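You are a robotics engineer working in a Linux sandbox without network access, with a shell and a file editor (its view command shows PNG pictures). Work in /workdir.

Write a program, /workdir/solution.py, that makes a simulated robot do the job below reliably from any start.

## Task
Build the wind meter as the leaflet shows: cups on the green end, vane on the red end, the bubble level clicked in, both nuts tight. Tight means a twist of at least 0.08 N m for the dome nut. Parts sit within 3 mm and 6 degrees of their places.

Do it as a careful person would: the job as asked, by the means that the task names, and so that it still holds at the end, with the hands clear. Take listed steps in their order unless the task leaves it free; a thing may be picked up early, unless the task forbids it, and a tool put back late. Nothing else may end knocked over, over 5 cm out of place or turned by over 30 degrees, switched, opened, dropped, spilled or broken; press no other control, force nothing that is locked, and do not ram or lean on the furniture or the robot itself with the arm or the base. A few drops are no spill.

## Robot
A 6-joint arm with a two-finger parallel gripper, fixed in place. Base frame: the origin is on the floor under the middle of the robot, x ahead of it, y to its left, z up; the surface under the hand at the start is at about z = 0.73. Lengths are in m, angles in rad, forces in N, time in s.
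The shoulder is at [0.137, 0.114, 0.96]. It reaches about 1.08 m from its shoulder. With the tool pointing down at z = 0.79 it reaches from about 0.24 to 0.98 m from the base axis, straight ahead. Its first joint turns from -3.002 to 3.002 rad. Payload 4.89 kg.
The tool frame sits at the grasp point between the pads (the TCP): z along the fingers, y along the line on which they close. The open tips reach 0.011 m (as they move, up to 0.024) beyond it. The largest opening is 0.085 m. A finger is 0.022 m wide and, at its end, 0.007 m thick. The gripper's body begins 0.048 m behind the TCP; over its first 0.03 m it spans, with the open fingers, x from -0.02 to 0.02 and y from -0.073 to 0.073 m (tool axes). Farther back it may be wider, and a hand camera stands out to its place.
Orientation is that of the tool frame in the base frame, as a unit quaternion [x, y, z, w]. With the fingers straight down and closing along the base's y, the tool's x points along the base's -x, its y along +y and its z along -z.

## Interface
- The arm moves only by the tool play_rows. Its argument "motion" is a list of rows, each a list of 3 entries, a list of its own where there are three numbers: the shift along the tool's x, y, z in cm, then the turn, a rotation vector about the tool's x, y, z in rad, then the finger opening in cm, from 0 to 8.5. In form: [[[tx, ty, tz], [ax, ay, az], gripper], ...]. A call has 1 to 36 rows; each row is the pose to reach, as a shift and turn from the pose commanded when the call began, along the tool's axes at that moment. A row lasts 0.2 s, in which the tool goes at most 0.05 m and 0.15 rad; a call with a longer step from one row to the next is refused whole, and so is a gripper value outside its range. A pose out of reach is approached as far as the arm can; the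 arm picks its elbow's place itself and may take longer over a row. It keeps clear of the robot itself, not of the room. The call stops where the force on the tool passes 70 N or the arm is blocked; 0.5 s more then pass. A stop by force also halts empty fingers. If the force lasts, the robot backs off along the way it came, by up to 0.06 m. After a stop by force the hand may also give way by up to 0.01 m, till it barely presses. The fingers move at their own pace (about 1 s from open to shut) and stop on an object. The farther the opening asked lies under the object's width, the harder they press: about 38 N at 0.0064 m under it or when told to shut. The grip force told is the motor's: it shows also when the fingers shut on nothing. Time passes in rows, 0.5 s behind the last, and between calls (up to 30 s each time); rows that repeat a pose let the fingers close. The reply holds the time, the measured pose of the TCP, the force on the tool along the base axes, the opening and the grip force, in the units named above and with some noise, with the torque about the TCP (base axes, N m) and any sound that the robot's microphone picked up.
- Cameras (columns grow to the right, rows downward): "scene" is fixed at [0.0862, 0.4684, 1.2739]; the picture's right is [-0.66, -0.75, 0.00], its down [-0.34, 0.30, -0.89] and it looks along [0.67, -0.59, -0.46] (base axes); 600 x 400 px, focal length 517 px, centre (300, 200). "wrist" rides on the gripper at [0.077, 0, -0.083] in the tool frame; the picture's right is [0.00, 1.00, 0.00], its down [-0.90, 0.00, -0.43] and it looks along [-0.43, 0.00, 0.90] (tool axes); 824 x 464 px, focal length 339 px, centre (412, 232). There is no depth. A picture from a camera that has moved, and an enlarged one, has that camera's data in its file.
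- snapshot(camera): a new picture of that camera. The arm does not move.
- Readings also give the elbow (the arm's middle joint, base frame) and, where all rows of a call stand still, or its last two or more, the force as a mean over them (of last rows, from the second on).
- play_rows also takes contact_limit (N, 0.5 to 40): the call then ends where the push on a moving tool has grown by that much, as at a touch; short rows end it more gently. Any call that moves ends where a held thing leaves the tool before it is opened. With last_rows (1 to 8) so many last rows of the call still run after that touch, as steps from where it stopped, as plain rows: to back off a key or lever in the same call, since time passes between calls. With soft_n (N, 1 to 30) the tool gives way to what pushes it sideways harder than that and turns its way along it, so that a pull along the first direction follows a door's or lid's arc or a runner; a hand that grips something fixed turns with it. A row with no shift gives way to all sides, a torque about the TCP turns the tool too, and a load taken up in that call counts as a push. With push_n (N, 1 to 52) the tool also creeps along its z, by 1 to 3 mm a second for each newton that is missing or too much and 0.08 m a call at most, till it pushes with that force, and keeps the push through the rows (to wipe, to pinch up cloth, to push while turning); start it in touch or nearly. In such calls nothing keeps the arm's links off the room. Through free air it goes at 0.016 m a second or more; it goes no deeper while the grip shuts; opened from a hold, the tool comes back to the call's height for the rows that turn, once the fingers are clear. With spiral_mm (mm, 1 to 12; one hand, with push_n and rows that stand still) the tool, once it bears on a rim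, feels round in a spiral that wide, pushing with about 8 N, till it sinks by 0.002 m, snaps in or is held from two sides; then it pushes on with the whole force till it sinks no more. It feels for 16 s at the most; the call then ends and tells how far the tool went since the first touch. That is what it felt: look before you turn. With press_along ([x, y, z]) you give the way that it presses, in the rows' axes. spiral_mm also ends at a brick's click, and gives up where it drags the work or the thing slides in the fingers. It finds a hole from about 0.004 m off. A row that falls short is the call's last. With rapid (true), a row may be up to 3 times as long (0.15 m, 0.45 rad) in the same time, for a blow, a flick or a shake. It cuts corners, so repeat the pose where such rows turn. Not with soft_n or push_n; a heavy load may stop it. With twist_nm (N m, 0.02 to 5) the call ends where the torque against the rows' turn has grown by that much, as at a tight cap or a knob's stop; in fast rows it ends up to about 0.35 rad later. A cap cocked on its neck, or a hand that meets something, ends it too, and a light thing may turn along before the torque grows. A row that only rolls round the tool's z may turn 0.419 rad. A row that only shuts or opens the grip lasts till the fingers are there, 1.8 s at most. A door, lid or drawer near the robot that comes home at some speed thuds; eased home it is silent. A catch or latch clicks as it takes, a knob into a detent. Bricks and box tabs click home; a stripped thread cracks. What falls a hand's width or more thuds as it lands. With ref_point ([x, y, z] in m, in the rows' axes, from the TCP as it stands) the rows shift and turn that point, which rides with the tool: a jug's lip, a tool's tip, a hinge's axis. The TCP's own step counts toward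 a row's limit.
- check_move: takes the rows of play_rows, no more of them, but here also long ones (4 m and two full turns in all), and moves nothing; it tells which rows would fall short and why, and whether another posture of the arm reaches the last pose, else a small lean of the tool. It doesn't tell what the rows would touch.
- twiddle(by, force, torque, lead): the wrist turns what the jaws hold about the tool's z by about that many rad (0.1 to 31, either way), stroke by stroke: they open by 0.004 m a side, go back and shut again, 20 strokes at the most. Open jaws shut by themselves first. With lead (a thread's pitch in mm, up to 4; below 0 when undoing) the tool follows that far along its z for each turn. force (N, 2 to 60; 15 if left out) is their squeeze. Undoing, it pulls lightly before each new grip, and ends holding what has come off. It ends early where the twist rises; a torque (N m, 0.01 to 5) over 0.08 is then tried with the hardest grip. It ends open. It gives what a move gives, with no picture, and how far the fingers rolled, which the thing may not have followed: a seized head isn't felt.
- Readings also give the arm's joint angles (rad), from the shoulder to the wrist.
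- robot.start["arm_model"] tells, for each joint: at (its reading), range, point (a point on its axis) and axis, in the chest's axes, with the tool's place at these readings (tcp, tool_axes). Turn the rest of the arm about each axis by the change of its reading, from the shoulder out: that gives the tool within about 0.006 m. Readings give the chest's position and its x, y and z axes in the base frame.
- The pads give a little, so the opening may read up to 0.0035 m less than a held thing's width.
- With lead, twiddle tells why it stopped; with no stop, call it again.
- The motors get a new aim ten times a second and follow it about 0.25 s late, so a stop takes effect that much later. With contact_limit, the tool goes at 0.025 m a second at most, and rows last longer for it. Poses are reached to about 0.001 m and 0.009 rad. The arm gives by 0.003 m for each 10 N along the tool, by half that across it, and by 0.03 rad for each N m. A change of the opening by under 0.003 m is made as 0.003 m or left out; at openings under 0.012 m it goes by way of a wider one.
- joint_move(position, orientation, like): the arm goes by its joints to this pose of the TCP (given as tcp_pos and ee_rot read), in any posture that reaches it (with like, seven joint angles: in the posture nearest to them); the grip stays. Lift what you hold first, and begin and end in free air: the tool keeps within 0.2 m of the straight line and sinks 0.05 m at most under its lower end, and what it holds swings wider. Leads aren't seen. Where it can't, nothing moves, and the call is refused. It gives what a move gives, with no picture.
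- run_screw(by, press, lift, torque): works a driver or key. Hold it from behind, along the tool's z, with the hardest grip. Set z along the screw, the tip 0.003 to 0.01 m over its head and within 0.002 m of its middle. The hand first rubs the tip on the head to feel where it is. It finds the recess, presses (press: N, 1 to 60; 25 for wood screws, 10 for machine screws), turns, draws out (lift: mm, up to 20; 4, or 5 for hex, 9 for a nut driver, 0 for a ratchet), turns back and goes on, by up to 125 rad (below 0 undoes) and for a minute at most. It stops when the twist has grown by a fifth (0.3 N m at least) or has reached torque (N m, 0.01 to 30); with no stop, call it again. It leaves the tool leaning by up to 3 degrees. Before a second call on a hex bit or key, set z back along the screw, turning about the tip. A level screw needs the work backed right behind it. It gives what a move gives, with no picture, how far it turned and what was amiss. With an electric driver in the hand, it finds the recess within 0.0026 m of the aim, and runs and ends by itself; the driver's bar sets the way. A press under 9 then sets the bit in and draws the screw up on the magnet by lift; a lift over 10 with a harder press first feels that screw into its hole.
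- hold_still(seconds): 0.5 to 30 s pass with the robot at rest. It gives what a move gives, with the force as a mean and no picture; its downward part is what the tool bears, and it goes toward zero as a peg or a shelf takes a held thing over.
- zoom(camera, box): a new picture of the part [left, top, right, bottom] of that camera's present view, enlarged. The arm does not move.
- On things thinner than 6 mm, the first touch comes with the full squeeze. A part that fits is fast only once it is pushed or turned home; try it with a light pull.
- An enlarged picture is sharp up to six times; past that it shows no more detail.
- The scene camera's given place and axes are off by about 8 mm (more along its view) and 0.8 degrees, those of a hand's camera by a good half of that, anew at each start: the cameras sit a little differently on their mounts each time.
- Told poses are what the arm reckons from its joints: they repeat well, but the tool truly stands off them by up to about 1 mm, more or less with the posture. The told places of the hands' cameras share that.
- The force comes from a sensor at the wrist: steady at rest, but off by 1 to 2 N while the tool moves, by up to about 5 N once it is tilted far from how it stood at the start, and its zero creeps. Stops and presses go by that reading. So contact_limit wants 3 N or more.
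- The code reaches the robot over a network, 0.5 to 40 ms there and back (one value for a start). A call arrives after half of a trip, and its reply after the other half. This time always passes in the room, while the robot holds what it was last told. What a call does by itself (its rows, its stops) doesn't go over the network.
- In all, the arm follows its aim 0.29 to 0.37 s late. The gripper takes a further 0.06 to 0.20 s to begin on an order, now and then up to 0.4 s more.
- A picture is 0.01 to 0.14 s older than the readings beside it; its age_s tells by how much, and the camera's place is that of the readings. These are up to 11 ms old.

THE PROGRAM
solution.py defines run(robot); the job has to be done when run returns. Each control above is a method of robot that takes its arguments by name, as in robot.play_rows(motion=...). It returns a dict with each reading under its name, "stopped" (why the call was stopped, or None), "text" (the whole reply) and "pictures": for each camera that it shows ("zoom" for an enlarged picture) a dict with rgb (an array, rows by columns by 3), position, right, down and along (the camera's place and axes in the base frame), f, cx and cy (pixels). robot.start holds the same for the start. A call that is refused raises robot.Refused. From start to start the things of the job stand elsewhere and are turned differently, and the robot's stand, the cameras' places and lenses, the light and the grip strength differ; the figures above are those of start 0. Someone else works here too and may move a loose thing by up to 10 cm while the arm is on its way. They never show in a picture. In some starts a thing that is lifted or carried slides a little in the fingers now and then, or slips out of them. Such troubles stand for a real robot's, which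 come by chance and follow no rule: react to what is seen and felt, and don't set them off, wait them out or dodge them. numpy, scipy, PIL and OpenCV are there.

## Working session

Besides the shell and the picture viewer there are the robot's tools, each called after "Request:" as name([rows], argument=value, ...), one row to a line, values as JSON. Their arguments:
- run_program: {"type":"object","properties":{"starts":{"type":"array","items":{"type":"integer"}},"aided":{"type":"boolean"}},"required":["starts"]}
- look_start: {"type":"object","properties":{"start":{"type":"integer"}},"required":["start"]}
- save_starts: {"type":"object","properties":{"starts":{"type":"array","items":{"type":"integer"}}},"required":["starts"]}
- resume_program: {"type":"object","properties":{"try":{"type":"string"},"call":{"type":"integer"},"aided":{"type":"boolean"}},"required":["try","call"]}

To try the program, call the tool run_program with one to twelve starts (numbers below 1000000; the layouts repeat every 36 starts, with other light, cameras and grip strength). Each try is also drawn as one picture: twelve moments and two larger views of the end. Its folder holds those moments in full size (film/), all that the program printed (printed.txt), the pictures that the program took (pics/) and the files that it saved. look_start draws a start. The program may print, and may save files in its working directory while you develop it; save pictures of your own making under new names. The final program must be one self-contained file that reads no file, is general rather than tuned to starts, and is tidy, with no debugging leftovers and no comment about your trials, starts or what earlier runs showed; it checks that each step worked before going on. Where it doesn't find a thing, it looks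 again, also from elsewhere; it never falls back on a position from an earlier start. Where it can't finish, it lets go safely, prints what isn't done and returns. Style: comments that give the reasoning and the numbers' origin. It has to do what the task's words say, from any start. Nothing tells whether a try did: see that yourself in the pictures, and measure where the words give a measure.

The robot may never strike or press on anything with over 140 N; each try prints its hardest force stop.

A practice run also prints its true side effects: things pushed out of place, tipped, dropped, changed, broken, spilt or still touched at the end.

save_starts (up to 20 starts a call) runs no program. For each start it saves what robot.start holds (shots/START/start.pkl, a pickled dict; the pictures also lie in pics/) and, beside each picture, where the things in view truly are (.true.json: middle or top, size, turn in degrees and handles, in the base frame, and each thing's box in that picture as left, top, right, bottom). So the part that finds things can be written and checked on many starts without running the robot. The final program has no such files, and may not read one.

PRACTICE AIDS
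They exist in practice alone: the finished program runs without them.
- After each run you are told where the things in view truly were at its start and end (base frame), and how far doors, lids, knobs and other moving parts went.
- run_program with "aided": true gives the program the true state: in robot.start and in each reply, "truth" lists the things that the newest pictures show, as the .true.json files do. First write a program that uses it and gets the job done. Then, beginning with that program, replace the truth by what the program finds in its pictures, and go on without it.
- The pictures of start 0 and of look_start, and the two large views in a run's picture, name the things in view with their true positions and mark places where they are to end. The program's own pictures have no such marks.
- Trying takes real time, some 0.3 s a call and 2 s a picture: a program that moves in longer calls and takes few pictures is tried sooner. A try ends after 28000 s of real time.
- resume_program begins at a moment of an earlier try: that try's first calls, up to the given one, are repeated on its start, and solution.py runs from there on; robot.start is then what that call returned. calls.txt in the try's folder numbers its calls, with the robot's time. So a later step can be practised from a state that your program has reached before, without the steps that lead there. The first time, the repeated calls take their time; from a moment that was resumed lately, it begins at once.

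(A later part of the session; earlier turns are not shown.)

```bash
cd /workdir/dev; cat p5_find.py
```

```text
# ----------------------------------------------------------------------------------------
# Finding things: colours propose places, edges confirm them
# ----------------------------------------------------------------------------------------

# Pictures are scaled until the mat reads MAT_COLOUR, which takes out light and colour cast.
# A colour is then the logarithm of red/green, blue/green and green, each with its spread.
MAT_COLOUR = np.array([100, 145, 115])
COLOURS = {
    "white": ((-0.07, -0.11, 5.35), (0.12, 0.12, 0.28)),
    "cream": ((-0.05, -0.17, 5.3), (0.12, 0.09, 0.35)),
    "pale": ((-0.06, -0.13, 5.0), (0.14, 0.14, 0.7)),
    "neutral": ((-0.06, -0.1, 4.8), (0.16, 0.16, 2.0)),
    "grey": ((-0.10, -0.05, 5.03), (0.1, 0.1, 0.22)),
    "slate": ((-0.09, -0.04, 4.4), (0.12, 0.12, 0.4)),
    "black": ((-0.07, -0.05, 3.9), (0.25, 0.25, 0.55)),
    "green": ((-0.62, -0.47, 4.97), (0.45, 0.19, 0.5)),
    "red": ((0.65, -0.12, 4.5), (0.45, 0.2, 0.6)),
    "gold": ((0.12, -1.0, 4.6), (0.22, 0.4, 0.6)),
    "lime": ((-0.14, -0.75, 5.38), (0.15, 0.4, 0.3)),
}


def patch(x_from, x_to, y_half, y_middle=0):
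    x, y = np.meshgrid(np.arange(x_from, x_to + 0.1), np.arange(-y_half, y_half + 0.1) + y_middle)
    return np.c_[x.ravel(), y.ravel()]


def ring(inner, outer, x=0, y=0):
    points = patch(-outer, outer, outer)
    return points[(length(points) >= inner) & (length(points) <= outer)] + (x, y)


def border(x_from, x_to, y_half):
    """A band 3 to 9 mm outside a rectangle."""
    points = patch(x_from - 9, x_to + 9, y_half + 9)
    return points[(points[:, 0] < x_from - 3) | (points[:, 0] > x_to + 3) | (np.abs(points[:, 1]) > y_half + 3)]


def disc_marks(colour, height, radius, inner=4):
    return [(1, colour, height, ring(inner, radius - 1)), (-0.6, colour, height, ring(radius + 3, radius + 8))]


def rack_marks(depth, half):
    return [(0.5, "cream", 23, patch(-11, 11, half - 2)), (0.5, "cream", 5, patch(20, depth - 2, half - 2)),
            (-1, "cream", 5, border(-21, depth, half))]


def cup_marks(bowl, height):
    """A cup from above, with its bowl covering the given spots."""
    inside = np.r_[bowl, patch(-59, -18, 2)]
    around = patch(-70, 30, 32)
    gap = cKDTree(inside).query(around)[0]
    return [(0.5, "black", height, bowl), (0.5, "black", height, patch(-59, -22, 2)),
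            (-0.8, "black", height, around[(gap > 5) & (gap < 10)])]


# How each thing looks from above: (weight, colour, height over the mat, spots), in mm.
MARKS = {
    CROSS_ARM: [(0.5, "white", 50, patch(-92, 92, 11)), (-0.4, "white", 50, np.r_[patch(-92, 92, 3, 22), patch(-92, 92, 3, -22)]),
                (0.3, "slate", 13, ring(30, 47)), (0.1, "green", 50, ring(5, 17, -115)),
                (0.1, "red", 50, ring(5, 17, 115)), (0.1, "red", 50, patch(48, 75, 1))],
    CUP_RACK: rack_marks(70, 78),
    VANE_RACK: rack_marks(78, 55),
    LEAFLET: [(1, "white", -5, patch(1, 9, 205)), (-1, "white", -5, patch(-12, -4, 205)),
              (-0.3, "white", -5, np.r_[patch(0, 8, 8, 226), patch(0, 8, 8, -226)])],
    LEVEL: disc_marks("lime", 12, 10),
    SPEED_SENSOR: disc_marks("green", 8, 13) + [(0.3, "slate", 7, ring(0, 2)), (0.6, "pale", 8, ring(7, 10))],
    DIRECTION_SENSOR: disc_marks("red", 8, 13),
    TALL_HOUSING: [(1, "white", 50, ring(5, 13)), (-0.4, "white", 50, ring(22, 26)), (-0.3, "white", 47, ring(0, 2))],
    SHORT_HOUSING: [(1, "white", 28, ring(5, 13)), (-0.4, "white", 28, ring(22, 26)), (-0.3, "white", 25, ring(0, 2))],
    BEARING: [(0.5, "neutral", 17, ring(0, 9)), (0.5, "pale", 4, ring(8, 13)), (-0.8, "neutral", 4, ring(19, 24))],
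    CUP_HUB: disc_marks("black", 16, 21),
    VANE_HUB: disc_marks("grey", 16, 21),
    NUT: disc_marks("gold", 9, 12, inner=0),
    POINTER: [(0.5, "red", 28, patch(-3, 24, 2)), (0.5, "gold", 28, patch(28, 50, 4))],
    TAIL: [(0.5, "red", 28, patch(-3, 36, 2)), (0.5, "red", 34, patch(40, 96, 1)),
           (-0.5, "red", 28, np.r_[patch(-3, 30, 2, 11), patch(-3, 30, 2, -11), patch(-16, -10, 6)])],
}
DISC = ring(0, 18)
CUP_MARKS = [cup_marks(DISC, 13), cup_marks(DISC[DISC[:, 1] < 2], 22), cup_marks(DISC[DISC[:, 1] > -2], 16)]


def greenish(rgb):
    red, green, blue = np.moveaxis(cv2.GaussianBlur(rgb, (0, 0), 1) + 4.0, -1, 0)
    return (green > 1.08 * red) & (green > 1.04 * blue) & (green > 45)


def find_mat(views):
    """The mat's place, with x pointing away from the robot, or None."""
    points = []
    for view in views:
        mask = cv2.morphologyEx(greenish(view.rgb).astype(np.uint8), cv2.MORPH_OPEN, np.ones((5, 5)))
        _, labels, sizes, _ = cv2.connectedComponentsWithStats(mask)
        if len(sizes) > 1 and sizes[1:, 4].max() > 3000:
            largest = labels == 1 + sizes[1:, 4].argmax()
            points.append(view.on_plane(np.argwhere(largest)[::7, ::-1], MAT_TOP)[:, :2])
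    if not points:
        return None
    middle, sides, angle = cv2.minAreaRect(np.concatenate(points).astype(np.float32))
    forward = level_way(angle * DEG + (np.pi / 2 if sides[0] > sides[1] else 0))
    return shift([*middle, MAT_TOP]) @ turn(heading(forward * np.sign(forward[:2] @ middle)) * Z)


class Plan:
    """Views laid onto level planes round a place, as maps of where each colour lies."""

    CELL = 2 * MM

    def __init__(self, views, place, half, mat_colour, covering=()):
        self.views, self.place, self.maps = views, place, {}
        x, y = np.meshgrid(*(np.arange(-h, h, self.CELL) for h in half))
        self.cells = np.stack([x, y, 0 * x], -1)
        self.features, self.free = [], []
        for view in views:
            logs = np.log(view.rgb * (MAT_COLOUR / mat_colour) + 10).astype(np.float32)
            self.features.append(np.stack([logs[..., 0] - logs[..., 1], logs[..., 2] - logs[..., 1],
                                           np.maximum(logs[..., 1], COLOURS["black"][0][2])], -1))
            pixels = np.stack(np.meshgrid(*(np.linspace(5, n - 6, n // 8) for n in view.size)), -1)
            free = cv2.erode(view.shows(view.on_plane(pixels, MAT_TOP)).astype(np.float32), np.ones((3, 3)))
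            covered = np.zeros(view.size[::-1], np.uint8)
            for thing in covering:
                for pixel in np.clip(view.project(thing.points), -99, 9999).astype(int):
                    cv2.circle(covered, pixel, 3, 1, -1)
            self.free.append(cv2.resize(free, view.size) * (1 - covered))

    def map(self, colour, height):
        if (colour, height) not in self.maps:
            points = apply(self.place, self.cells + height * MM * Z)
            middle, width = np.array(COLOURS[colour], np.float32)
            total, weights = 0.0, 1e-3
            for view, features, free in zip(self.views, self.features, self.free):
                pixels = view.project(points).astype(np.float32)
                likeness = 1 / (1 + length((features - middle) / width) ** 4)
                # Views from straight above count most: they hide least and smear least.
                weight = cv2.remap(free, pixels, None, cv2.INTER_LINEAR) * unit(view.eye - points)[..., 2] ** 6
                total += weight * cv2.remap(cv2.blur(likeness, (3, 3)), pixels, None, cv2.INTER_LINEAR)
                weights += weight
            self.maps[colour, height] = (total / weights).astype(np.float32)
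        return self.maps[colour, height]

    def search(self, marks, count, yaws=(0.0,), apart=20 * MM):
        """The places where the marks fit best, each with a score of up to about 1."""
        heat = np.zeros((len(yaws),) + self.cells.shape[:2], np.float32)
        for layer, yaw in zip(heat, yaws):
            for weight, colour, height, spots in marks:
                cells = np.round(spots @ turn(yaw * Z)[:2, :2].T * MM / self.CELL).astype(int)
                half = np.abs(cells).max(0)
                kernel = np.zeros(2 * half[::-1] + 1, np.float32)
                np.add.at(kernel, tuple((cells + half).T[::-1]), weight / len(cells))
                layer += cv2.filter2D(self.map(colour, height), -1, kernel, borderType=cv2.BORDER_CONSTANT)
        best, found = heat.max(0), []
        for _ in range(count):
            cell = np.unravel_index(best.argmax(), best.shape)
            yaw = yaws[heat[:, cell[0], cell[1]].argmax()]
            found.append((best[cell], self.place @ shift(self.cells[cell]) @ turn(yaw * Z)))
            best[length(self.cells - self.cells[cell]) < apart] = -1
        return found


def locate(views, shape, place, reach, turns=0.0, rise=0.1):
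    """Find an upright thing within reach and turns of a place, and within rise mm of its height."""
    grain = max(reach / 5, 0.5 * MM)
    places = spread(place, (shift, X, reach, grain), (shift, Y, reach, grain),
                    (turn, Z, turns, min(2 * grain / shape.size, 6 * DEG)))
    place = places[rate_places(views, shape, places, grain).argmax()]
    return fit(views, shape, place, slack([3, 3, rise], [0.01, 0.01, 3 if turns else 0.01]), max(1.2 * MM, grain))


class Thing:
    def __init__(self, shape, place):
        self.shape, self.place = shape, place

    @property
    def points(self):
        return apply(self.place, self.shape.skin)

    @property
    def middle(self):
        return apply(self.place, self.shape.middle)

    def overlaps(self, other):
        """Whether a good part of it lies over or under another thing that is not its rack."""
        if self.shape in (CUP, TAIL, POINTER) and other.shape in (CUP_RACK, VANE_RACK):
            return False
        points = other.points
        gaps = cKDTree(points[points[:, 2] < MAT_TOP + 0.1, :2]).query(self.points[:, :2])[0]
        return np.mean(gaps < 3 * MM) > 0.6


def lying_cup(roll):
    """A cup that lies on its bowl and its peg, over the middle of its bowl."""
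    place = turn(roll * X)
    for _ in range(3):
        heights = apply(place, CUP.skin)[:, 2]
        peg_end, bowl_end = heights[CUP.skin[:, 0] < 5 * MM].min(), heights[CUP.skin[:, 0] > 30 * MM].min()
        place = turn((bowl_end - peg_end) / BOWL[0] * Y) @ place
    return shift([*-apply(place, BOWL)[:2], -apply(place, CUP.skin)[:, 2].min()]) @ place


ALL_ROUND = np.arange(0, 360, 5) * DEG
STEM_HEIGHT = 26.5 * MM     # of a part that stands in its rack
ORIGIN_HEIGHT = {BEARING: 11 * MM, TAIL: STEM_HEIGHT, POINTER: STEM_HEIGHT, LEAFLET: TABLE_TOP - MAT_TOP}
CUP_ATTITUDES = [lying_cup(roll * DEG) for roll in range(0, 360, 20)] + [shift(STEM_HEIGHT * Z - BOWL)]


def locate_cup(views, spot, reach, turns, rise=0.0):
    """Find a cup whose bowl is near a level spot and whose stem runs along the spot's x."""
    grain = reach / 4
    spots = spread(spot, (shift, X, reach, grain), (shift, Y, reach, grain), (shift, Z, rise, grain),
                   (turn, Z, turns, grain / BOWL[0]))
    best = []
    for attitude in CUP_ATTITUDES:
        rates = rate_places(views, CUP, spots @ attitude, grain)
        best.append((rates.max(), spots[rates.argmax()] @ attitude))
    best.sort(key=lambda entry: -entry[0])
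    return max((fit(views, CUP, place, slack(3, [12, 6, 6]), 2 * grain) for _, place in best[:3]), key=lambda f: f[1])


def proposals(plan, shape, count, known):
    """Things of one shape that the plan may show where nothing known stands, each with a score."""
    is_round = shape.size < 0.08 and shape is not POINTER
    if shape is CUP:
        found = sorted((f for marks in CUP_MARKS for f in plan.search(marks, count + 3, ALL_ROUND)), key=lambda f: -f[0])
        found = [f for k, f in enumerate(found) if all(length(f[1][:3, 3] - g[1][:3, 3]) > 15 * MM for g in found[:k])]
    elif shape is LEAFLET:
        found = plan.search(MARKS[shape], 1, np.arange(-8, 8.1) * DEG)
    else:
        found = plan.search(MARKS[shape], count + (10 if is_round else 2), (0.0,) if is_round else ALL_ROUND)
    turns = {CUP_HUB: 60 * DEG, VANE_HUB: np.pi}.get(shape, 0.0 if is_round else 4 * DEG)
    result = []
    for score, place in found:
        thing = Thing(shape, place @ (CUP_ATTITUDES[4] if shape is CUP else shift(ORIGIN_HEIGHT.get(shape, 0) * Z)))
        if score < max(0.15, 0.4 * found[0][0]) or any(thing.overlaps(other) for other in known):
            continue
        # The two views that look most nearly down on it each have their own say.
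        views = sorted((v for v in plan.views if v.shows(thing.middle)), key=lambda v: unit(thing.middle - v.eye)[2])[:2]
        if shape is LEAFLET:
            fits = [(thing.place, 1.0)]
        elif shape is CUP:
            fits = [locate_cup([view], place, 6 * MM, 8 * DEG) for view in views[:1]]
        else:
            fits = [locate([view], shape, thing.place, 6 * MM, turns) for view in views]
        if fits:
            result.append((min(1, score + 0.2) * np.mean([met for _, met in fits]), Thing(shape, fits[0][0])))
    return result


def take_stock(plan, shapes, known):
    """Find the listed things, as far as the plan shows them. The surest claims to a place win."""
    claims = [claim for shape in dict.fromkeys(shapes) for claim in proposals(plan, shape, shapes.count(shape), known)]
    wanted, found = list(shapes), []
    for score, thing in sorted(claims, key=lambda claim: -claim[0]):
        thing.score = score
        if score > 0.28 and thing.shape in wanted and not any(thing.overlaps(o) or o.overlaps(thing) for o in found):
            wanted.remove(thing.shape)
            found.append(thing)
    take_stock.claims = claims
    return found


def calibrate(sightings, noise):
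    """The camera's correction that makes the lines of sight to fixed points meet.

    sightings holds, for each point, pairs of a view and where that view alone sees the point.
    """
    def misses(values):
        correction = shift(values[:3]) @ turn(values[3:6])
        result = [values[:3] / (5 * MM, 5 * MM, 12 * MM), values[3:6] / 0.01]     # as far as a mount may be off
        for point, seen in zip(values[6:].reshape(-1, 3), sightings):
            result.append([(point[2] - seen[0][1][2]) / MM])
            result += [np.cross(unit(apply(inverse(view.camera), found)),
                                apply(inverse(view.told @ correction), point)) / noise for view, found in seen]
        return np.concatenate(result)

    guess = np.concatenate([np.zeros(6)] + [seen[0][1] for seen in sightings])
    values = least_squares(misses, guess, x_scale=MM).x
    values = least_squares(misses, values, x_scale=MM, loss="soft_l1", f_scale=2).x
    return shift(values[:3]) @ turn(values[3:6]), noise * np.sqrt(np.mean(misses(values)[6:] ** 2))
```

```bash
cd /workdir/dev; cat p6_bench.py
```

```text
# ----------------------------------------------------------------------------------------
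# The bench: what stands where, and moves and looks that keep clear of it
# ----------------------------------------------------------------------------------------

WIDE_BERTH = 12 * MM    # kept from all things on the way
LINK_RADIUS = 62 * MM   # of the wrist and the forearm
OPEN = 85 * MM


class Lost(Trouble):
    """A thing is not where it was last seen."""


class Space:
    """The room that some things leave to the hand and to what it holds."""

    def __init__(self, arm, things, held=None):
        self.arm = arm
        self.points = np.concatenate([thing.points for thing in things] + [[(0, 0, -1.0)]])
        self.tree = cKDTree(self.points)
        self.held = None if held is None else held.points[::3]

    def gap(self, hand, opening, flipped=False, floor=MAT_TOP):
        """The least distance to a thing or the floor, up to 30 mm; -1 for a pose out of reach."""
        joints = self.arm.solve(hand, flipped)
        if joints is None:
            return -1.0
        links = self.arm.forward(joints)[1]
        low, high = hand_boxes(opening)
        upward = hand[2, :3]
        gaps = [30 * MM, self.tree.query(links, distance_upper_bound=0.1)[0].min() - LINK_RADIUS,
                links[:, 2].min() - LINK_RADIUS - MAT_TOP,
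                hand[2, 3] + np.minimum(low * upward, high * upward).sum(1).min() - floor]
        points = apply(inverse(hand), self.points)
        points = points[((points > low.min(0) - 30 * MM) & (points < high.max(0) + 30 * MM)).all(1), None]
        if len(points):
            gaps.append(length(np.maximum(np.maximum(low - points, points - high), 0)).min())
        if self.held is not None:
            held = apply(hand, self.held)
            gaps += [self.tree.query(held, distance_upper_bound=30 * MM)[0].min(), held[:, 2].min() - floor]
        return min(gaps)

    def hides(self, hand, eye, point):
        """Whether something stands in the line of sight, short of the point's last 25 mm."""
        line = along_lines([eye], [point + 25 * MM * unit(eye - point)], 4 * MM)[0]
        trees = [self.tree] + ([] if self.held is None else [cKDTree(apply(hand, self.held))])
        return any(tree.query(line, distance_upper_bound=0.01)[0].min() < 8 * MM for tree in trees)


class Bench:
    def __init__(self, robot):
        self.arm = Arm(robot)
        self.eye = Eye(self.arm)
        self.things = []
        self.held = None    # a thing whose place is in the tool frame
        self.mat = find_mat([View(robot.start["pictures"]["scene"])])
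        self.mat_colour = None

    def all(self, shape):
        return [thing for thing in self.things if thing.shape is shape]

    def space(self, *spared, loaded=True):
        return Space(self.arm, [t for t in self.things if t not in spared], self.held if loaded else None)

    # Moving

    def lifted(self, place, height, flipped):
        """The pose at a height over a place, drawn in toward the robot as far as the reach asks."""
        inward = unit((self.arm.base - place[:3, 3]) * (1, 1, 0))
        for drawn in np.arange(0, 0.3, 0.01):
            above = shift(max(height - place[2, 3], 0) * Z + drawn * inward) @ place
            if self.arm.solve(above, flipped) is not None:
                return above
        return place

    def route(self, goal, opening):
        """The lowest way to a pose that keeps its berth. The joints turn evenly between its corners."""
        arm, space = self.arm, self.space()
        start, flipped = arm.aim, arm.flipped
        ends = [(place, max(space.gap(place, opening, flipped), 0)) for place in (start, goal)]
        for berth, back, height in itertools.product((WIDE_BERTH, 4 * MM), (0, 0.06), (0, 0.84, 0.88, 0.92, 0.96, 1.0, 1.06)):
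            first, last = (place @ shift(-back * Z) for place in (start, goal))
            corners = [first, self.lifted(first, height, flipped), self.lifted(last, height, flipped), last, goal]
            joints = [arm.joints] + [arm.solve(place, flipped) for place in corners]
            if any(angles is None for angles in joints):
                continue
            path = []
            for first, last in zip(joints, joints[1:]):
                # No part of the hand moves by more than 20 mm from one trial to the next.
                count = int(np.abs(last - first) @ (0.9, 0.9, 0.5, 0.3, 0.25, 0.1) / (20 * MM) + 0.8)
                path += [arm.forward(first + (last - first) * (k + 1) / count)[0] for k in range(count)]
            # Close to its ends the way may be as tight as they are.
            if all(space.gap(place, opening, flipped) >= min(
                    [berth] + [gap - 1.5 * MM + 0.1 * length(place[:3, 3] - end[:3, 3]) for end, gap in ends])
                   for place in path[:-1]):
                return thinned(start, path[:-1] + [goal])
        raise Trouble("there is no free way for the arm")

    def go(self, goal, opening=None, flipped=False):
        arm = self.arm
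        if flipped != arm.flipped:
            self.flip(goal, flipped)
        opening = arm.opening if opening is None else opening
        path = self.route(goal, arm.width if self.held else opening)
        stopped = arm.move(*path, opening=opening, rest=2)
        if stopped:
            raise Trouble(f"the arm was stopped on its way: {stopped}")

    def flip(self, goal, flipped):
        """Turn the wrist over, high above the near side of the mat."""
        arm = self.arm
        spot = arm.base + 0.58 * level_way(heading(goal[:3, 3] - arm.base)) + 0.1 * Z
        upright = shift(spot) @ pointing_down(arm.bearing(spot))
        level = shift(spot + 0.1 * level_way(arm.bearing(spot))) @ pointing_down(arm.bearing(spot), 90 * DEG)
        first, last = (upright, level) if flipped else (level, upright)
        self.go(first, flipped=arm.flipped)
        stopped = arm.swing(last, arm.solve(last, flipped))
        if stopped or arm.flipped != flipped:
            raise Trouble(f"the wrist did not turn over: {stopped}")

    # Looking

    def viewpoint(self, thing, point, stands, unlike=()):
        """The first of the stands that is free and sees the point, from a side not yet seen."""
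        space, sight = self.space(), self.space(thing)
        for hand in stands:
            eye = apply(hand, self.eye.mount[:3, 3])
            if (all(unit(eye - point) @ unit(view.eye - point) < np.cos(22 * DEG) for view in unlike)
                    and space.gap(hand, self.arm.width) >= WIDE_BERTH and not sight.hides(hand, eye, point)):
                return hand
        return None

    def stands(self, point, near, slant, distance):
        """Poses for a look at a point; first those close to a pose, and to the slant and distance."""
        found = []
        yaw = heading(np.cross(near[:3, 1], Z))
        for turned, lean, off_axis, back in itertools.product(
                np.arange(-180, 180, 45) * DEG, np.arange(-45, 46, 15) * DEG, (0, 18 * DEG), (0, 0.03, 0.07, 0.13, 0.2)):
            hand = self.eye.stand(point, distance + back, yaw + turned, lean, off_axis)
            away = inverse(near) @ hand
            found.append((length(away[:3, 3]) + 0.12 * length(turn_vector(away)) + back
                          + 0.4 * abs(abs(lean + off_axis) - slant), hand))
        return [hand for _, hand in sorted(found, key=lambda entry: entry[0])]

    def look_at(self, thing, points, near, slant=0.0, distance=0.15, unlike=(), border=10 * MM):
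        middle = np.reshape(points, (-1, 3)).mean(0)
        hand = self.viewpoint(thing, middle, self.stands(middle, near, slant, distance), unlike)
        if hand is None:
            raise Trouble(f"there is no place to look at the {thing.shape.name} from")
        self.go(hand)
        return self.eye.look(points, border)

    def overview(self, slant=0.0):
        """Six pictures that cover the mat and its verge, each from about 0.38 m."""
        views, size = [], self.eye.size
        yaw = heading(self.mat[:3, 0])
        for forward, sideways in ((-0.1, -0.28), (-0.1, 0), (-0.1, 0.28), (0.11, 0.28), (0.11, 0), (0.11, -0.28)):
            point = apply(self.mat, (forward, sideways, 0))
            stands = (self.eye.stand(point, 0.38, yaw, lean, 12 * DEG) for lean in slant + np.arange(0, 45, 4) * DEG)
            hand = next((hand for hand in stands if self.arm.solve(hand) is not None), None)
            if hand is not None:
                self.go(hand, None if self.held else OPEN)
                # The box leaves out the bottom third, which the fingers fill.
                views.append(self.eye.zoom(np.r_[size * (1 / 6, 0), size * (5 / 6, 2 / 3)]))
        return views

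    def plan_of(self, views, covering=()):
        return Plan(views, self.mat, MAT_HALF + 0.11, self.mat_colour, covering)

    def first_survey(self):
        """Find the mat and the cross arm, and square the camera up roughly on the latter."""
        if self.mat is None:
            self.mat = shift(self.arm.place[:3, 3] * (1.4, 1.4, 0) + MAT_TOP * Z) @ turn(heading(self.arm.place[:3, 3]) * Z)
        for _ in range(3):
            views, guess = self.overview(), self.mat
            self.mat = find_mat(views)
            if self.mat is None:
                raise Trouble("the mat is not in sight")
            if length(self.mat[:3, 3] - guess[:3, 3]) < 0.05 and length(turn_vector(inverse(guess) @ self.mat)) < 0.15:
                break
        self.mat_colour = np.median(np.concatenate([view.rgb[greenish(view.rgb)] for view in views]), 0)
        rough = self.plan_of(views).search(MARKS[CROSS_ARM], 1, ALL_ROUND)[0][1]
        sightings = [[], [], []]
        for view in views:
            if view.shows(apply(rough, CROSS_ARM.skin)).mean() > 0.35:
                place = locate([view], CROSS_ARM, rough, 20 * MM, 4 * DEG)[0]
                place, met = locate([view], CROSS_ARM, place, 4 * MM, 2 * DEG)
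                for seen, end in zip(sightings, (GREEN, SAME, RED)):
                    point = apply(place @ end, BEAM_TOP * Z)
                    if met > 0.35 and view.shows(point):
                        seen.append((view, point))
        if any(sightings):
            self.correct(calibrate([seen for seen in sightings if seen], 0.5 * MM)[0], views)
        return views

    def correct(self, correction, views):
        self.eye.correction = correction
        for view in views:
            view.camera = view.told @ correction

    def calibrate_on(self, bearing, views):
        """Find the camera's true place from looks at a bearing, whose seal shows sharply from all sides."""
        point, seen = apply(bearing.place, 6 * MM * Z), []
        yaw = self.arm.bearing(point)
        for turned, lean, off_axis, aside, distance in (
                (0, 0, 10, 0, 0.24), (0, 25, 0, 0, 0.14), (0, -25, 25, 0, 0.14), (-80, 0, 10, 28, 0.15),
                (-150, -10, 22, 0, 0.14), (-80, 20, 5, -25, 0.16), (80, 20, 5, 25, 0.16), (80, 0, 10, -28, 0.15)):
            stands = (self.eye.stand(point, distance + back, yaw + (turned + veer) * DEG, lean * DEG, off_axis * DEG, aside * DEG)
                      for back in (0, 0.03, 0.07, 0.12) for veer in (0, 25, -25))
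            hand = self.viewpoint(bearing, point, stands)
            if hand is None:
                continue
            self.go(hand)
            view = self.eye.look(point, 25 * MM)
            place = locate([view], BEARING, bearing.place, 14 * MM)[0]
            place = locate([view], BEARING, place, 2.5 * MM)[0]
            place, met = fit([view], BEARING, place, slack(8, 0.01))
            print("   calibration view", turned, lean, round(met, 2), show(place))    #DEV
            if met > 0.45:
                # Only the line of sight counts, so the point is put back on the known height.
                seen.append((view, view.on_plane(view.project(apply(place, 6 * MM * Z)), point[2])))
        if len(seen) < 5:
            return False
        correction, residue = calibrate([seen], 0.15 * MM)
        print("   calibration", show(correction), round(residue * 1e3, 2))    #DEV
        if residue > 0.5 * MM:
            return False
        self.correct(correction, views)
        return True


def thinned(start, path):
    """Leave out as many of the poses as the length of a row allows."""
    kept = [start]
    for place, following in zip(path, path[1:]):
        step = inverse(kept[-1]) @ following
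        bent = unit(place[:3, 3] - kept[-1][:3, 3]) @ unit(following[:3, 3] - place[:3, 3]) < 0.9
        if bent or length(step[:3, 3]) > ROW_SHIFT or length(turn_vector(step)) > ROW_TURN:
            kept.append(place)
    return kept[1:] + path[-1:]
```

```bash
cd /workdir/dev; cat p7_job.py d_dev.py e2.py mk.sh lg.sh ed.py mont.py
```

```text
# ----------------------------------------------------------------------------------------
# The job
# ----------------------------------------------------------------------------------------

FIXTURES = [CROSS_ARM, CUP_RACK, VANE_RACK, LEAFLET]
PARTS = [LEVEL, SPEED_SENSOR, DIRECTION_SENSOR, TALL_HOUSING, SHORT_HOUSING, BEARING, BEARING,
         CUP_HUB, VANE_HUB, CUP, CUP, CUP, TAIL, POINTER, NUT, NUT]

# How a round part is held: its width there, and how far the tips stay over its underside.
HOLDS = {LEVEL: (20, 5.5), SPEED_SENSOR: (27, 1.8), DIRECTION_SENSOR: (27, 1.8), TALL_HOUSING: (27, 25),
         SHORT_HOUSING: (38, 3), BEARING: (18.8, 0), CUP_HUB: (42, 3), VANE_HUB: (42, 3), NUT: (24, 2.5)}
PLAY = 10 * MM      # the fingers open this much wider than a part
SQUEEZE = 7 * MM    # and shut this much narrower, which gives their full force
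YAWS = np.arange(-180, 180, 15) * DEG


def round_grip(shape, yaw, lean):
    """The hand in a round part's frame. A leaning pad takes the part near its low corner."""
    width, tips = np.array(HOLDS[shape]) * MM
    along = 12 * MM * np.sin(np.clip(lean, -30 * DEG, 30 * DEG))
    height = tips + (PAD_HALF - abs(along)) * abs(np.sin(lean))
    return shift(height * Z) @ pointing_down(yaw, lean) @ shift([-along, 0, -tip_reach(width)])


def raised(place, height):
    return shift(height * Z) @ place


class Job(Bench):
    def __init__(self, robot):
        super().__init__(robot)
        self.fitted = []
        self.tips = {}      # where the shafts' tips were seen

    @property
    def loose(self):
        return [thing for thing in self.things if thing.shape in PARTS and thing not in self.fitted]

    @property
    def cross_arm(self):
        return self.all(CROSS_ARM)[0]

    def take_stock(self, views):
        plan = self.plan_of(views)
        self.things = take_stock(plan, FIXTURES, [])
        self.things += take_stock(plan, PARTS, self.things)
        self.things += [Thing(BEARING_STAND, raised(t.place, -ORIGIN_HEIGHT[BEARING])) for t in self.all(BEARING)]
        print("   stock", len(self.things), [(t.shape.name[:9], round(t.score, 2)) for t in self.things if getattr(t, "score", 1) < 0.45])    #DEV

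    def survey_again(self, slant=0.0):
        kept = [thing for thing in self.things if thing not in self.loose]
        wanted = list(PARTS)
        for thing in self.fitted:
            wanted.remove(thing.shape)
        plan = self.plan_of(self.overview(slant), [self.cross_arm] + self.fitted)
        self.things = kept + take_stock(plan, wanted, [t for t in kept if t.shape is not BEARING_STAND])
        print("   again", len(self.loose), "of", len(wanted), [(t.shape.name[:9], round(t.score, 2)) for t in self.loose if t.score < 0.45])    #DEV

    def prepare(self):
        views = self.first_survey()
        self.take_stock(views)
        for bearing in sorted(self.all(BEARING), key=lambda thing: length(thing.middle - self.arm.base)):
            if self.calibrate_on(bearing, views):
                break
        else:
            raise Trouble("the camera could not be squared up")
        self.take_stock(views)

    # Round parts

    def choose_grip(self, part, seats, travel):
        """The grip, and the seat, that leave most room where the part is taken and where it goes."""
        width = HOLDS[part.shape][0] * MM
        stands = [t for t in self.all(BEARING_STAND) if length((t.middle - part.middle)[:2]) < 8 * MM]
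        space, known, best = self.space(part, *stands, loaded=False), {}, (-1, None, None)

        def merit(hand, heights):
            key = tuple(np.round(hand[:3].ravel(), 4) + 0.0)
            if key not in known:
                room = min(space.gap(raised(hand, height), width + PLAY, floor=0) for height in heights)
                twist = wrap(heading(np.cross(hand[:3, 1], Z)) - self.arm.bearing(hand[:3, 3]))
                known[key] = -1 if room < 0.5 * MM else min(room, 5 * MM) - 0.5 * MM * abs(twist)
            return known[key]

        for lean in np.array([0, 10, -10, 20, -20, 30, -30, 40, -40]) * DEG:
            for yaw in YAWS:
                grip = round_grip(part.shape, yaw, lean)
                taking = merit(part.place @ grip, (0, 0.02, 0.05))
                if taking > -1:
                    merits = [merit(seat @ grip, (0, travel / 2, travel + 0.03)) for seat in seats]
                    total = taking + max(merits) - 6 * MM * abs(lean)
                    if total > best[0]:
                        best = total, grip, seats[np.argmax(merits)]
            if best[0] > 10 * MM - 6 * MM * (abs(lean) + 10 * DEG):
                break
        if best[1] is None:
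            raise Trouble(f"there is no room to hold the {part.shape.name}")
        print("   grip", round(best[0] * 1e3, 1), show(best[1]))    #DEV
        return best[1:]

    def inspect(self, part, near):
        """Fix a round part's place, height included, by two close looks from different sides."""
        turns = 10 * DEG if part.shape in (CUP_HUB, VANE_HUB) else 0.0
        views = []
        for slant in (0, 30 * DEG):
            views.append(self.look_at(part, part.points, near, slant, unlike=views))
            place, met = locate(views[-1:], part.shape, part.place, 5 * MM, turns)
            if met < 0.3:
                raise Lost(f"the {part.shape.name} is not where it was")
            part.place = place
        part.place, met = fit(views, part.shape, part.place, slack([3, 3, 2], [0.01, 0.01, 3 if turns else 0.01]))
        print("   seen", part.shape.name, round(met, 2), show(part.place)); tile("seen", views, part.shape, part.place)    #DEV

    def take(self, part, grip, width):
        arm, hand = self.arm, part.place @ grip
        self.go(raised(hand, 30 * MM), width + PLAY)
        arm.move(raised(hand, 16 * MM), step=15 * MM)
        if arm.feel(-16 * MM * Z, step=3 * MM):
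            arm.move(raised(hand, 30 * MM))
            raise Lost(f"the fingers met something at the {part.shape.name}")
        arm.grip(width - SQUEEZE)
        print("   took", round(arm.width * 1e3, 1), arm.force, show(inverse(hand) @ arm.place))    #DEV
        if not width - 4 * MM < arm.width < width + 1.5 * MM:
            arm.grip(width + PLAY)
            arm.move(raised(hand, 30 * MM))
            raise Lost(f"the fingers missed the {part.shape.name}")
        self.things.remove(part)
        part.place = inverse(arm.place) @ part.place
        self.held = part
        arm.move(rest=2)
        # The part still stands on its ground, so its height is sure. A fit that leaves the
        # height free errs by as much now as it will later, when the part may have slid.
        view = self.eye.look(apply(arm.place, part.points))
        sure = self.fit_held(view, 0.15)
        self.bias = inverse(self.fit_held(view, 4)) @ sure
        print("   gripped", show(inverse(part.place) @ sure), "bias", show(self.bias))    #DEV
        part.place = sure
        arm.move(raised(hand, 30 * MM), step=10 * MM)

    def fit_held(self, view, rise):
        shape, place = self.held.shape, view.hand @ self.held.place
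        turns = {CUP_HUB: (0.3, 0.3, 2), VANE_HUB: (0.3, 0.3, 2)}.get(shape, 3 if shape in (CUP, TAIL, POINTER) else (0.3, 0.3, 0.01))
        places = spread(place, (shift, X, 2 * MM, 0.5 * MM), (shift, Y, 2 * MM, 0.5 * MM), (shift, Z, rise * MM, 0.5 * MM))
        place = places[rate_places([view], shape, places, 0.5 * MM).argmax()]
        place, met = fit([view], shape, place, slack([2, 2, rise], turns))
        tile("held %.2f" % met, [view], shape, place)    #DEV
        return inverse(view.hand) @ place

    def check_held(self):
        """See how the part sits between the fingers now."""
        place = self.fit_held(self.eye.look(apply(self.arm.place, self.held.points)), 4) @ self.bias
        print("   in hand", show(inverse(self.held.place) @ place), round(self.arm.width * 1e3, 1))    #DEV
        self.held.place = place

    def find_goal(self, shape, place, near, known):
        """Look at a shaft's tip or the level's seat; twice, unless its height is known."""
        points = apply(place, shape.skin[shape.skin[:, 2] > shape.high[2] - 12 * MM])
        views = []
        for slant in (0,) if known else (30 * DEG, 0):
            views.append(self.look_at(self.cross_arm, points, near, slant, 0.14, views))
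            place, met = locate(views[-1:], shape, place, 4 * MM)
        place, met = fit(views, shape, place, slack([3, 3, 0.1 if known else 2], 0.01))
        print("   goal", round(met, 2), show(place)); tile("goal", views, shape, place)    #DEV
        return place

    def let_go(self, rise):
        arm, part = self.arm, self.held
        part.place = arm.place @ part.place
        self.things.append(part)
        self.held = None
        arm.grip(arm.width + PLAY)
        arm.move(raised(arm.aim, rise), step=20 * MM)

    def fit_round(self, shape, end, height, yaw=None):
        arm = self.arm
        base = self.cross_arm.place @ (SAME if end is None else ENDS[end][0])
        top = BEAM_TOP + 4 * MM if end is None else ENDS[end][1]
        part = min((t for t in self.loose if t.shape is shape), key=lambda t: length(t.middle - base[:3, 3]), default=None)
        if part is None:
            raise Lost(f"the {shape.name} is not in sight")
        seats = [raised(base, height) @ turn(a * Z) for a in (YAWS if yaw is None else yaw)]
        grip, seat = self.choose_grip(part, seats, top - height)
        self.inspect(part, raised(part.place @ grip, 0.04))
        self.take(part, grip, HOLDS[shape][0] * MM)
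        over = raised(seat @ grip, top - height + 0.02)
        if end is None:
            for end_, (offset, top_) in ENDS.items():
                self.tips[end_] = self.find_goal(SHAFT_TIP, raised(base @ offset, top_), over, False)
            goal = shift((self.tips["green"][:3, 3] + self.tips["red"][:3, 3]) / 2 - (124.6 * MM - top) * Z)
        else:
            goal = self.tips[end] = self.find_goal(SHAFT_TIP, self.tips.get(end, raised(base, top)), over, end in self.tips)
        entry = pose(seat[:3, :3], goal[:3, 3])
        self.go(raised(entry, 15 * MM) @ inverse(part.place))
        self.check_held()
        arm.settle(raised(entry, 3 * MM) @ inverse(part.place))
        def state(what):    #DEV
            arm.move(rest=2); print("  ", what, show(inverse(raised(entry, height - top)) @ arm.place @ part.place), arm.force)    #DEV
        state("over")    #DEV
        lead = min(top - height - 2 * MM, (20 if shape in (TALL_HOUSING, SHORT_HOUSING) else 7) * MM)
        if arm.feel(-(3 * MM + lead) * Z) and end is not None:
            state("TOUCH at entry")    #DEV
            for _ in range(14):    #DEV
                if arm.force[2] < 14: arm.move(raised(arm.aim, -1 * MM)); state("press")    #DEV
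        if shape is NUT:    #DEV
            for _ in range(4):    #DEV
                r = arm.robot.twiddle(by=31, force=15, torque=0.15, lead=1); arm.note(r); arm.aim = arm.place.copy(); arm.opening = arm.width    #DEV
                print(r["text"]); state("twiddled")    #DEV
                if "twist" in r["text"] or r["stopped"]: break    #DEV
        elif arm.force[2] > 12:    #DEV
            pass    #DEV
        elif top - height - lead > 6 * MM and arm.feel(-((arm.place @ part.place)[2, 3] - entry[2, 3] + top - height - 5 * MM) * Z, 8, 3 * MM):
            state("TOUCH sliding")    #DEV
        else:
            state("near")    #DEV
            arm.feel(-9 * MM * Z)
            state("seated")    #DEV
            while arm.force[2] < (35 if end is None else 14 if shape in (BEARING, CUP_HUB) else 4):    #DEV
                arm.move(raised(arm.aim, (-4 if end is None else -2) * MM), step=MM); state("press")    #DEV
            arm.move(raised(arm.aim, arm.force[2] / 2.2 * MM), step=2 * MM); state("eased")    #DEV
            arm.feel(4 * MM * Z); state("pulled")    #DEV
            arm.feel(-9 * MM * Z); state("back")    #DEV
        self.let_go(top - height + 15 * MM)
        part.place = raised(entry, height - top)
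        self.fitted.append(part)

    def fit_peg(self, shape, hub, angle):
        arm = self.arm
        part = max((t for t in self.loose if t.shape is shape), key=lambda t: t.place[2, 2])
        grips = [shift([5.5 * MM, 0, -2.2 * MM]) @ pointing_down(yaw) @ shift(-tip_reach(8 * MM) * Z) for yaw in (0, np.pi)]
        socket = turn(angle * Z) @ shift([SOCKET_RADIUS, 0, HUB_FACE + STEM_HALF])
        grip = next(g for g in grips if arm.solve(part.place @ g) is not None and arm.solve(raised(hub.place @ socket @ g, 0.04)) is not None)
        views = []
        for slant in (0, 30 * DEG):
            views.append(self.look_at(part, part.points, raised(part.place @ grip, 0.04), slant, 0.17, unlike=views))
            part.place, met = locate(views[-1:], shape, part.place, 4 * MM, 4 * DEG)
        part.place, met = fit(views, shape, part.place, slack(3, 5), 2 * MM)
        print("   seen", part.shape.name, round(met, 2), show(part.place)); tile("seen", views, shape, part.place)
        self.take(part, grip, {CUP: 8, TAIL: 11, POINTER: 6}[shape] * MM)
        print("   lifted", arm.force)
        views = []
        for slant in (30 * DEG, 0):
            views.append(self.look_at(self.cross_arm, hub.points, raised(hub.place @ socket @ grip, 0.04), slant, 0.14, views))
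            hub.place, met = locate(views[-1:], hub.shape, hub.place, 2 * MM, 18 * DEG)
        hub.place, met = fit(views, hub.shape, hub.place, slack(2, [1, 1, 3]))
        print("   hub", round(met, 2), show(hub.place)); tile("hub", views, hub.shape, hub.place)
        seat = hub.place @ socket
        self.go(raised(seat, 32 * MM) @ inverse(part.place))
        self.check_held()
        arm.settle(raised(seat, 15 * MM) @ inverse(part.place))
        def state(what):
            arm.move(rest=2); print("  ", what, show(inverse(seat) @ arm.place @ part.place), arm.force)
        state("over")
        arm.feel(-18 * MM * Z); state("touch")
        for _ in range(20):
            if arm.force[2] < 15: arm.move(raised(arm.aim, -1 * MM)); state("press")
        arm.move(raised(arm.aim, arm.force[2] / 2.2 * MM), step=2 * MM); state("eased")
        arm.feel(3 * MM * Z); state("pulled")
        arm.feel(-8 * MM * Z, 8); state("back")
        self.let_go(30 * MM)
        part.place = seat
        self.fitted.append(part)


ENDS = {"green": (GREEN, 135.6 * MM), "red": (RED, 113.6 * MM)}


# ---- development harness ----
import pickle, time, os, re, traceback
np.set_printoptions(precision=2, suppress=True, linewidth=200)
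def show(T): return np.r_[T[:3,3]*1e3,Rotation.from_matrix(T[:3,:3]).as_euler('ZYX',degrees=True)].round(1)
class Spy:
    def __init__(s,r): s._r=r; s.start=r.start; s.Refused=r.Refused; s.n=0; s.clock=0
    def __getattr__(s,k):
        f=getattr(s._r,k)
        def g(**kw):
            s.n+=1; r=f(**kw); s.clock=r.get('clock',s.clock)
            extra=[l for l in r['text'].split('\n') if l.strip() and not re.match(r'\s*(clock|tcp_pos|ee_rot|ft_|grip_w|grasp_f|joint angles|elbow|chest|mean force|zoom|picture|joints allow)',l)]
            if extra and k!='zoom' and VERBOSE: print('      [%d %s]'%(s.n,k),re.sub('the force on the tool changed.*?tool got','CONTACT',' | '.join(extra))[:300])
            return r
        return g
VERBOSE=True
_print=print; LOG=[]
def print(*a,**k):
    if not LOG: LOG.append(open('log.txt','w'))
    _print(*a,file=LOG[0],flush=True)
TILES=[0]
def tile(label,views,shape,place,size=330):
    TILES[0]+=1; print('      tile',TILES[0],label)
    for i,v in enumerate(views):
        im=(255*(v.rgb/255.)**.65).astype(np.uint8); uv=v.project(apply(place,v.outline(shape,place,400)[0]))
        a=v.project(apply(place,shape.skin)); lo,hi=a.min(0),a.max(0); c=(lo+hi)/2; k=size/((hi-lo).max()*1.25+10)
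        M=np.array([[-k,0,size/2+k*c[0]],[0,-k,size/2+k*c[1]]]); im=cv2.warpAffine(im,M,(size,size),flags=cv2.INTER_CUBIC)
        for x,y in np.round(uv@M[:,:2].T+M[:,2]).astype(int):
            if 0<=x<size and 0<=y<size: im[y,x]=(255,0,255)
        cv2.putText(im,'%d %s'%(TILES[0],label),(2,12),0,.42,(255,255,0)); cv2.imwrite('t%03d_%d.jpg'%(TILES[0],i),im[...,::-1],[1,93])

def run(robot):
    spy=Spy(robot); job=Job(spy)
    job.prepare()
    def do(f,*a):
        for k in range(3):
            print('##',a[0].name,'call',spy.n,'t',spy.clock)
            try: return f(*a)
            except Trouble as e:
                print('TROUBLE',e)
                if 'left the tool' in str(e): print('slip at',show(job.arm.place)); job.held=None
                if job.held: raise
                job.survey_again((0,20*DEG,-12*DEG)[k])
    for a in ((LEVEL,None,.050),(SPEED_SENSOR,'green',.051),(DIRECTION_SENSOR,'red',.051),(TALL_HOUSING,'green',.051),(SHORT_HOUSING,'red',.051),
        (BEARING,'green',.098),(BEARING,'red',.076),(CUP_HUB,'green',.104,np.arange(3)*120*DEG),(VANE_HUB,'red',.082,[0.])): do(job.fit_round,*a)
    do(job.fit_peg,CUP,job.all(CUP_HUB)[0],0)
    do(job.fit_peg,TAIL,job.all(VANE_HUB)[0],np.pi)
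    do(job.fit_peg,POINTER,job.all(VANE_HUB)[0],0)
    do(job.fit_round,NUT,'green',.126)
    do(job.fit_round,NUT,'red',.104)
    job.look_at(job.cross_arm,job.cross_arm.points,job.arm.aim,45*DEG,.3)
#!/bin/bash
cd /workdir/dev; cat p[0-9]*.py d_dev.py "$@" > ../solution.py; python -m pyflakes ../solution.py 2>/dev/null | head; python -m py_compile ../solution.py
#!/bin/bash
# compact log: lg.sh run
sed -E 's/np.float64//g; s/ +/ /g; s/\[ /[/g; s/ \]/]/g; s/-0\. /0 /g; s/\. / /g' /workdir/runs/$1/log.txt | cut -c1-${2:-220}
def edit(f,*pairs):
    f='/workdir/dev/'+f; s=open(f).read()
    for a,b in zip(pairs[::2],pairs[1::2]):
        if isinstance(a,tuple):
            i=s.index(a[0]); j=len(s) if a[1] is None else s.index(a[1],i+1); s=s[:i]+b+s[j:]
        else:
            assert s.count(a)>=1,(f,a); s=s.replace(a,b)
    open(f,'w').write(s)
import sys,glob
from PIL import Image
# usage: mont.py out cols scale crop files...
out,cols,sc,crop=sys.argv[1],int(sys.argv[2]),float(sys.argv[3]),int(sys.argv[4]); fs=sys.argv[5:]
ims=[]
from PIL import ImageDraw
for f in fs:
    im=Image.open(f).convert('RGB')
    if 'film' not in f and 'scene' not in f and im.size==(824,464): im=im.rotate(180)
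    if crop: w,h=im.size; im=im.crop(((w-crop)//2,0,(w+crop)//2,h))
    im=im.resize((int(im.size[0]*sc),int(im.size[1]*sc)),Image.LANCZOS)
    ImageDraw.Draw(im).text((2,2),f.split('/')[-1][:-4],fill=(255,0,255))
    ims.append(im)
w=max(i.size[0] for i in ims);h=max(i.size[1] for i in ims)
W=Image.new('RGB',(w*cols,h*((len(ims)+cols-1)//cols)))
for i,im in enumerate(ims): W.paste(im,((i%cols)*w,(i//cols)*h))
W.save(out)
```

```bash
cd /workdir; dev/lg.sh 012_start8 200 | sed -n '/ball bearing call/,/cup hub call/p' | head -70; ls runs/012_start8 runs/012_start8/pics | head -150 | tr '\n' ' '
```

```text
## ball bearing call 214 t 458.6
 grip 5.7 [0 0 24.2 180 0 180.]
 seen ball bearing 0.9 [703.9 106.6 749 0.1 0 -0.]
 tile 22 seen
 took 18.8 [0.01 0.3 0.76] [-0.6 -0.8 0.5 0 0 0.2]
 tile 23 held 0.92
 tile 24 held 0.92
 gripped [-0.4 -0.4 0 0 0 -0.] bias [-0.1 0 0.1 0 0 -0.]
 goal 0.95 [854.2 59.3 873.5 -99 0 0.]
 tile 25 goal
 tile 26 held 0.95
 in hand [0 0.2 -0.2 0 0 -0.] 18.8
 over [0.5 -0.1 40.1 0.1 -0.1 0.1] [0.03 0.62 0.54]
 [233 play_rows] stopped in row 7: CONTACT
 TOUCH at entry [0.4 -0.4 37.5 0.1 -0.1 0.1] [-0.49 0.51 0.76]
 press [0.1 -0.4 37.2 0.1 -0.1 0.1] [-0.84 0.7 2.96]
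 press [0.1 -0.4 37.2 0.1 -0.1 0.1] [-0.83 0.7 5.12]
 press [0.1 -0.4 37.2 0.1 -0.1 0.1] [-1.21 0.73 6.88]
 press [0.3 -0.2 37.1 0.1 -0.2 0.2] [-1.54 0.81 8.66]
 press [0.5 -0.1 37 0 -0.2 0.2] [-1.58 1.1 10.33]
 press [0.6 -0.1 37 0.1 -0.2 0.2] [-1.25 1 10.2]
 press [0.8 -0.1 37 0.1 -0.3 0.3] [-1.16 2.12 12.32]
 press [1.3 0.5 36.2 0.1 -0.4 0.3] [-0.79 2.37 13.35]
 press [1.1 0.8 35.7 0.1 -0.5 0.4] [1.28 2.58 14.4]
## ball bearing call 254 t 511.1
 grip 5.9 [0 0 24.2 150 0 -180.]
 seen ball bearing 0.93 [704.6 -253.6 748.8 0.1 0 0.]
 tile 27 seen
 took 18.8 [0.08 0.74 0.69] [0.8 -0.2 -0.9 0.3 -0.1 0.2]
 tile 28 held 0.89
 tile 29 held 0.89
 gripped [0.2 0.8 0 0 0 0.] bias [-0.1 0 0.1 0 0 0.]
 goal 0.97 [816.6 -167.5 852.1 -99 0 0.]
 tile 30 goal
 tile 31 held 0.94
 in hand [0 -0.4 0.2 0 -0.1 -0.] 18.8
 over [-0.3 0.3 40.9 -0.2 0 0.1] [0.37 0.3 0.35]
 [272 play_rows] stopped in row 8: CONTACT
 TOUCH at entry [-0.3 0.3 36.4 -0.2 0 0.1] [0.28 1.15 1.12]
 press [-0.3 0.3 36.3 -0.2 -0.1 0.1] [0.14 1.18 3.36]
 press [-0.3 0.3 36.3 -0.2 -0.1 0.1] [-0.28 1.32 5.22]
 press [-0.3 0.3 36.2 -0.2 -0.1 0.1] [-0.57 1.4 6.99]
 press [0 0.2 35.9 -0.2 -0.2 0.] [-0.8 1.48 8.64]
 press [0.2 0.1 35.9 -0.2 -0.2 0.] [-0.91 1.14 10.29]
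 press [0 0.1 35.8 -0.2 -0.3 0.] [0.68 0.79 10.61]
 press [-0.2 -0.2 35.4 -0.2 -0.4 -0.] [0.39 0.14 11.85]
 press [-0.4 -0.8 34.6 -0.2 -0.3 -0.1] [-0.08 -0.63 12.95]
 press [-0.2 -1.2 34.1 -0.2 -0.3 -0.1] [-0.62 -1.2 14.06]
## cup hub call 293 t 562.4
runs/012_start8: calls.txt film film.png log.txt pics printed.txt solution.py t001_0.jpg t001_1.jpg t002_0.jpg t003_0.jpg t004_0.jpg t004_1.jpg t005_0.jpg t005_1.jpg t006_0.jpg t007_0.jpg t007_1.jpg t008_0.jpg t009_0.jpg t010_0.jpg t011_0.jpg t012_0.jpg t012_1.jpg t013_0.jpg t014_0.jpg t015_0.jpg t016_0.jpg t017_0.jpg t017_1.jpg t018_0.jpg t019_0.jpg t020_0.jpg t021_0.jpg t022_0.jpg t022_1.jpg t023_0.jpg t024_0.jpg t025_0.jpg t026_0.jpg t027_0.jpg t027_1.jpg t028_0.jpg t029_0.jpg t030_0.jpg t031_0.jpg t032_0.jpg t032_1.jpg t033_0.jpg t033_1.jpg t034_0.jpg t035_0.jpg t036_0.jpg t037_0.jpg t038_0.jpg t038_1.jpg t039_0.jpg t040_0.jpg t041_0.jpg t042_0.jpg t043_0.jpg t043_1.jpg t044_0.jpg t044_1.jpg t045_0.jpg t046_0.jpg t047_0.jpg t047_1.jpg t048_0.jpg t049_0.jpg t049_1.jpg t050_0.jpg t051_0.jpg t052_0.jpg t052_1.jpg t053_0.jpg t054_0.jpg t054_1.jpg t055_0.jpg t056_0.jpg t057_0.jpg t057_1.jpg t058_0.jpg t059_0.jpg t059_1.jpg t060_0.jpg t061_0.jpg t062_0.jpg t063_0.jpg t064_0.jpg t064_1.jpg t065_0.jpg t066_0.jpg t067_0.jpg t068_0.jpg  runs/012_start8/pics: 000_scene.json 000_scene.png 000_wrist.json 000_wrist.png 002_zoom.json 002_zoom.png 005_zoom.json 005_zoom.png 007_zoom.json 007_zoom.png 009_zoom.json 009_zoom.png 012_zoom.json 012_zoom.png 014_zoom.json 014_zoom.png 017_zoom.json 017_zoom.png 019_zoom.json 019_zoom.png 022_zoom.json 022_zoom.png 024_zoom.json 024_zoom.png 027_zoom.json 027_zoom.png 029_zoom.json 029_zoom.png 033_zoom.json 033_zoom.png 035_zoom.json 035_zoom.png 038_zoom.json 038_zoom.png 040_zoom.json 040_zoom.png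 047_zoom.json 047_zoom.png 051_zoom.json 051_zoom.png 053_zoom.json 053_zoom.png 055_zoom.json 055_zoom.png 058_zoom.json 058_zoom.png 060_zoom.json 060_zoom.png 092_zoom.json 092_zoom.png 095_zoom.json 095_zoom.png 
```

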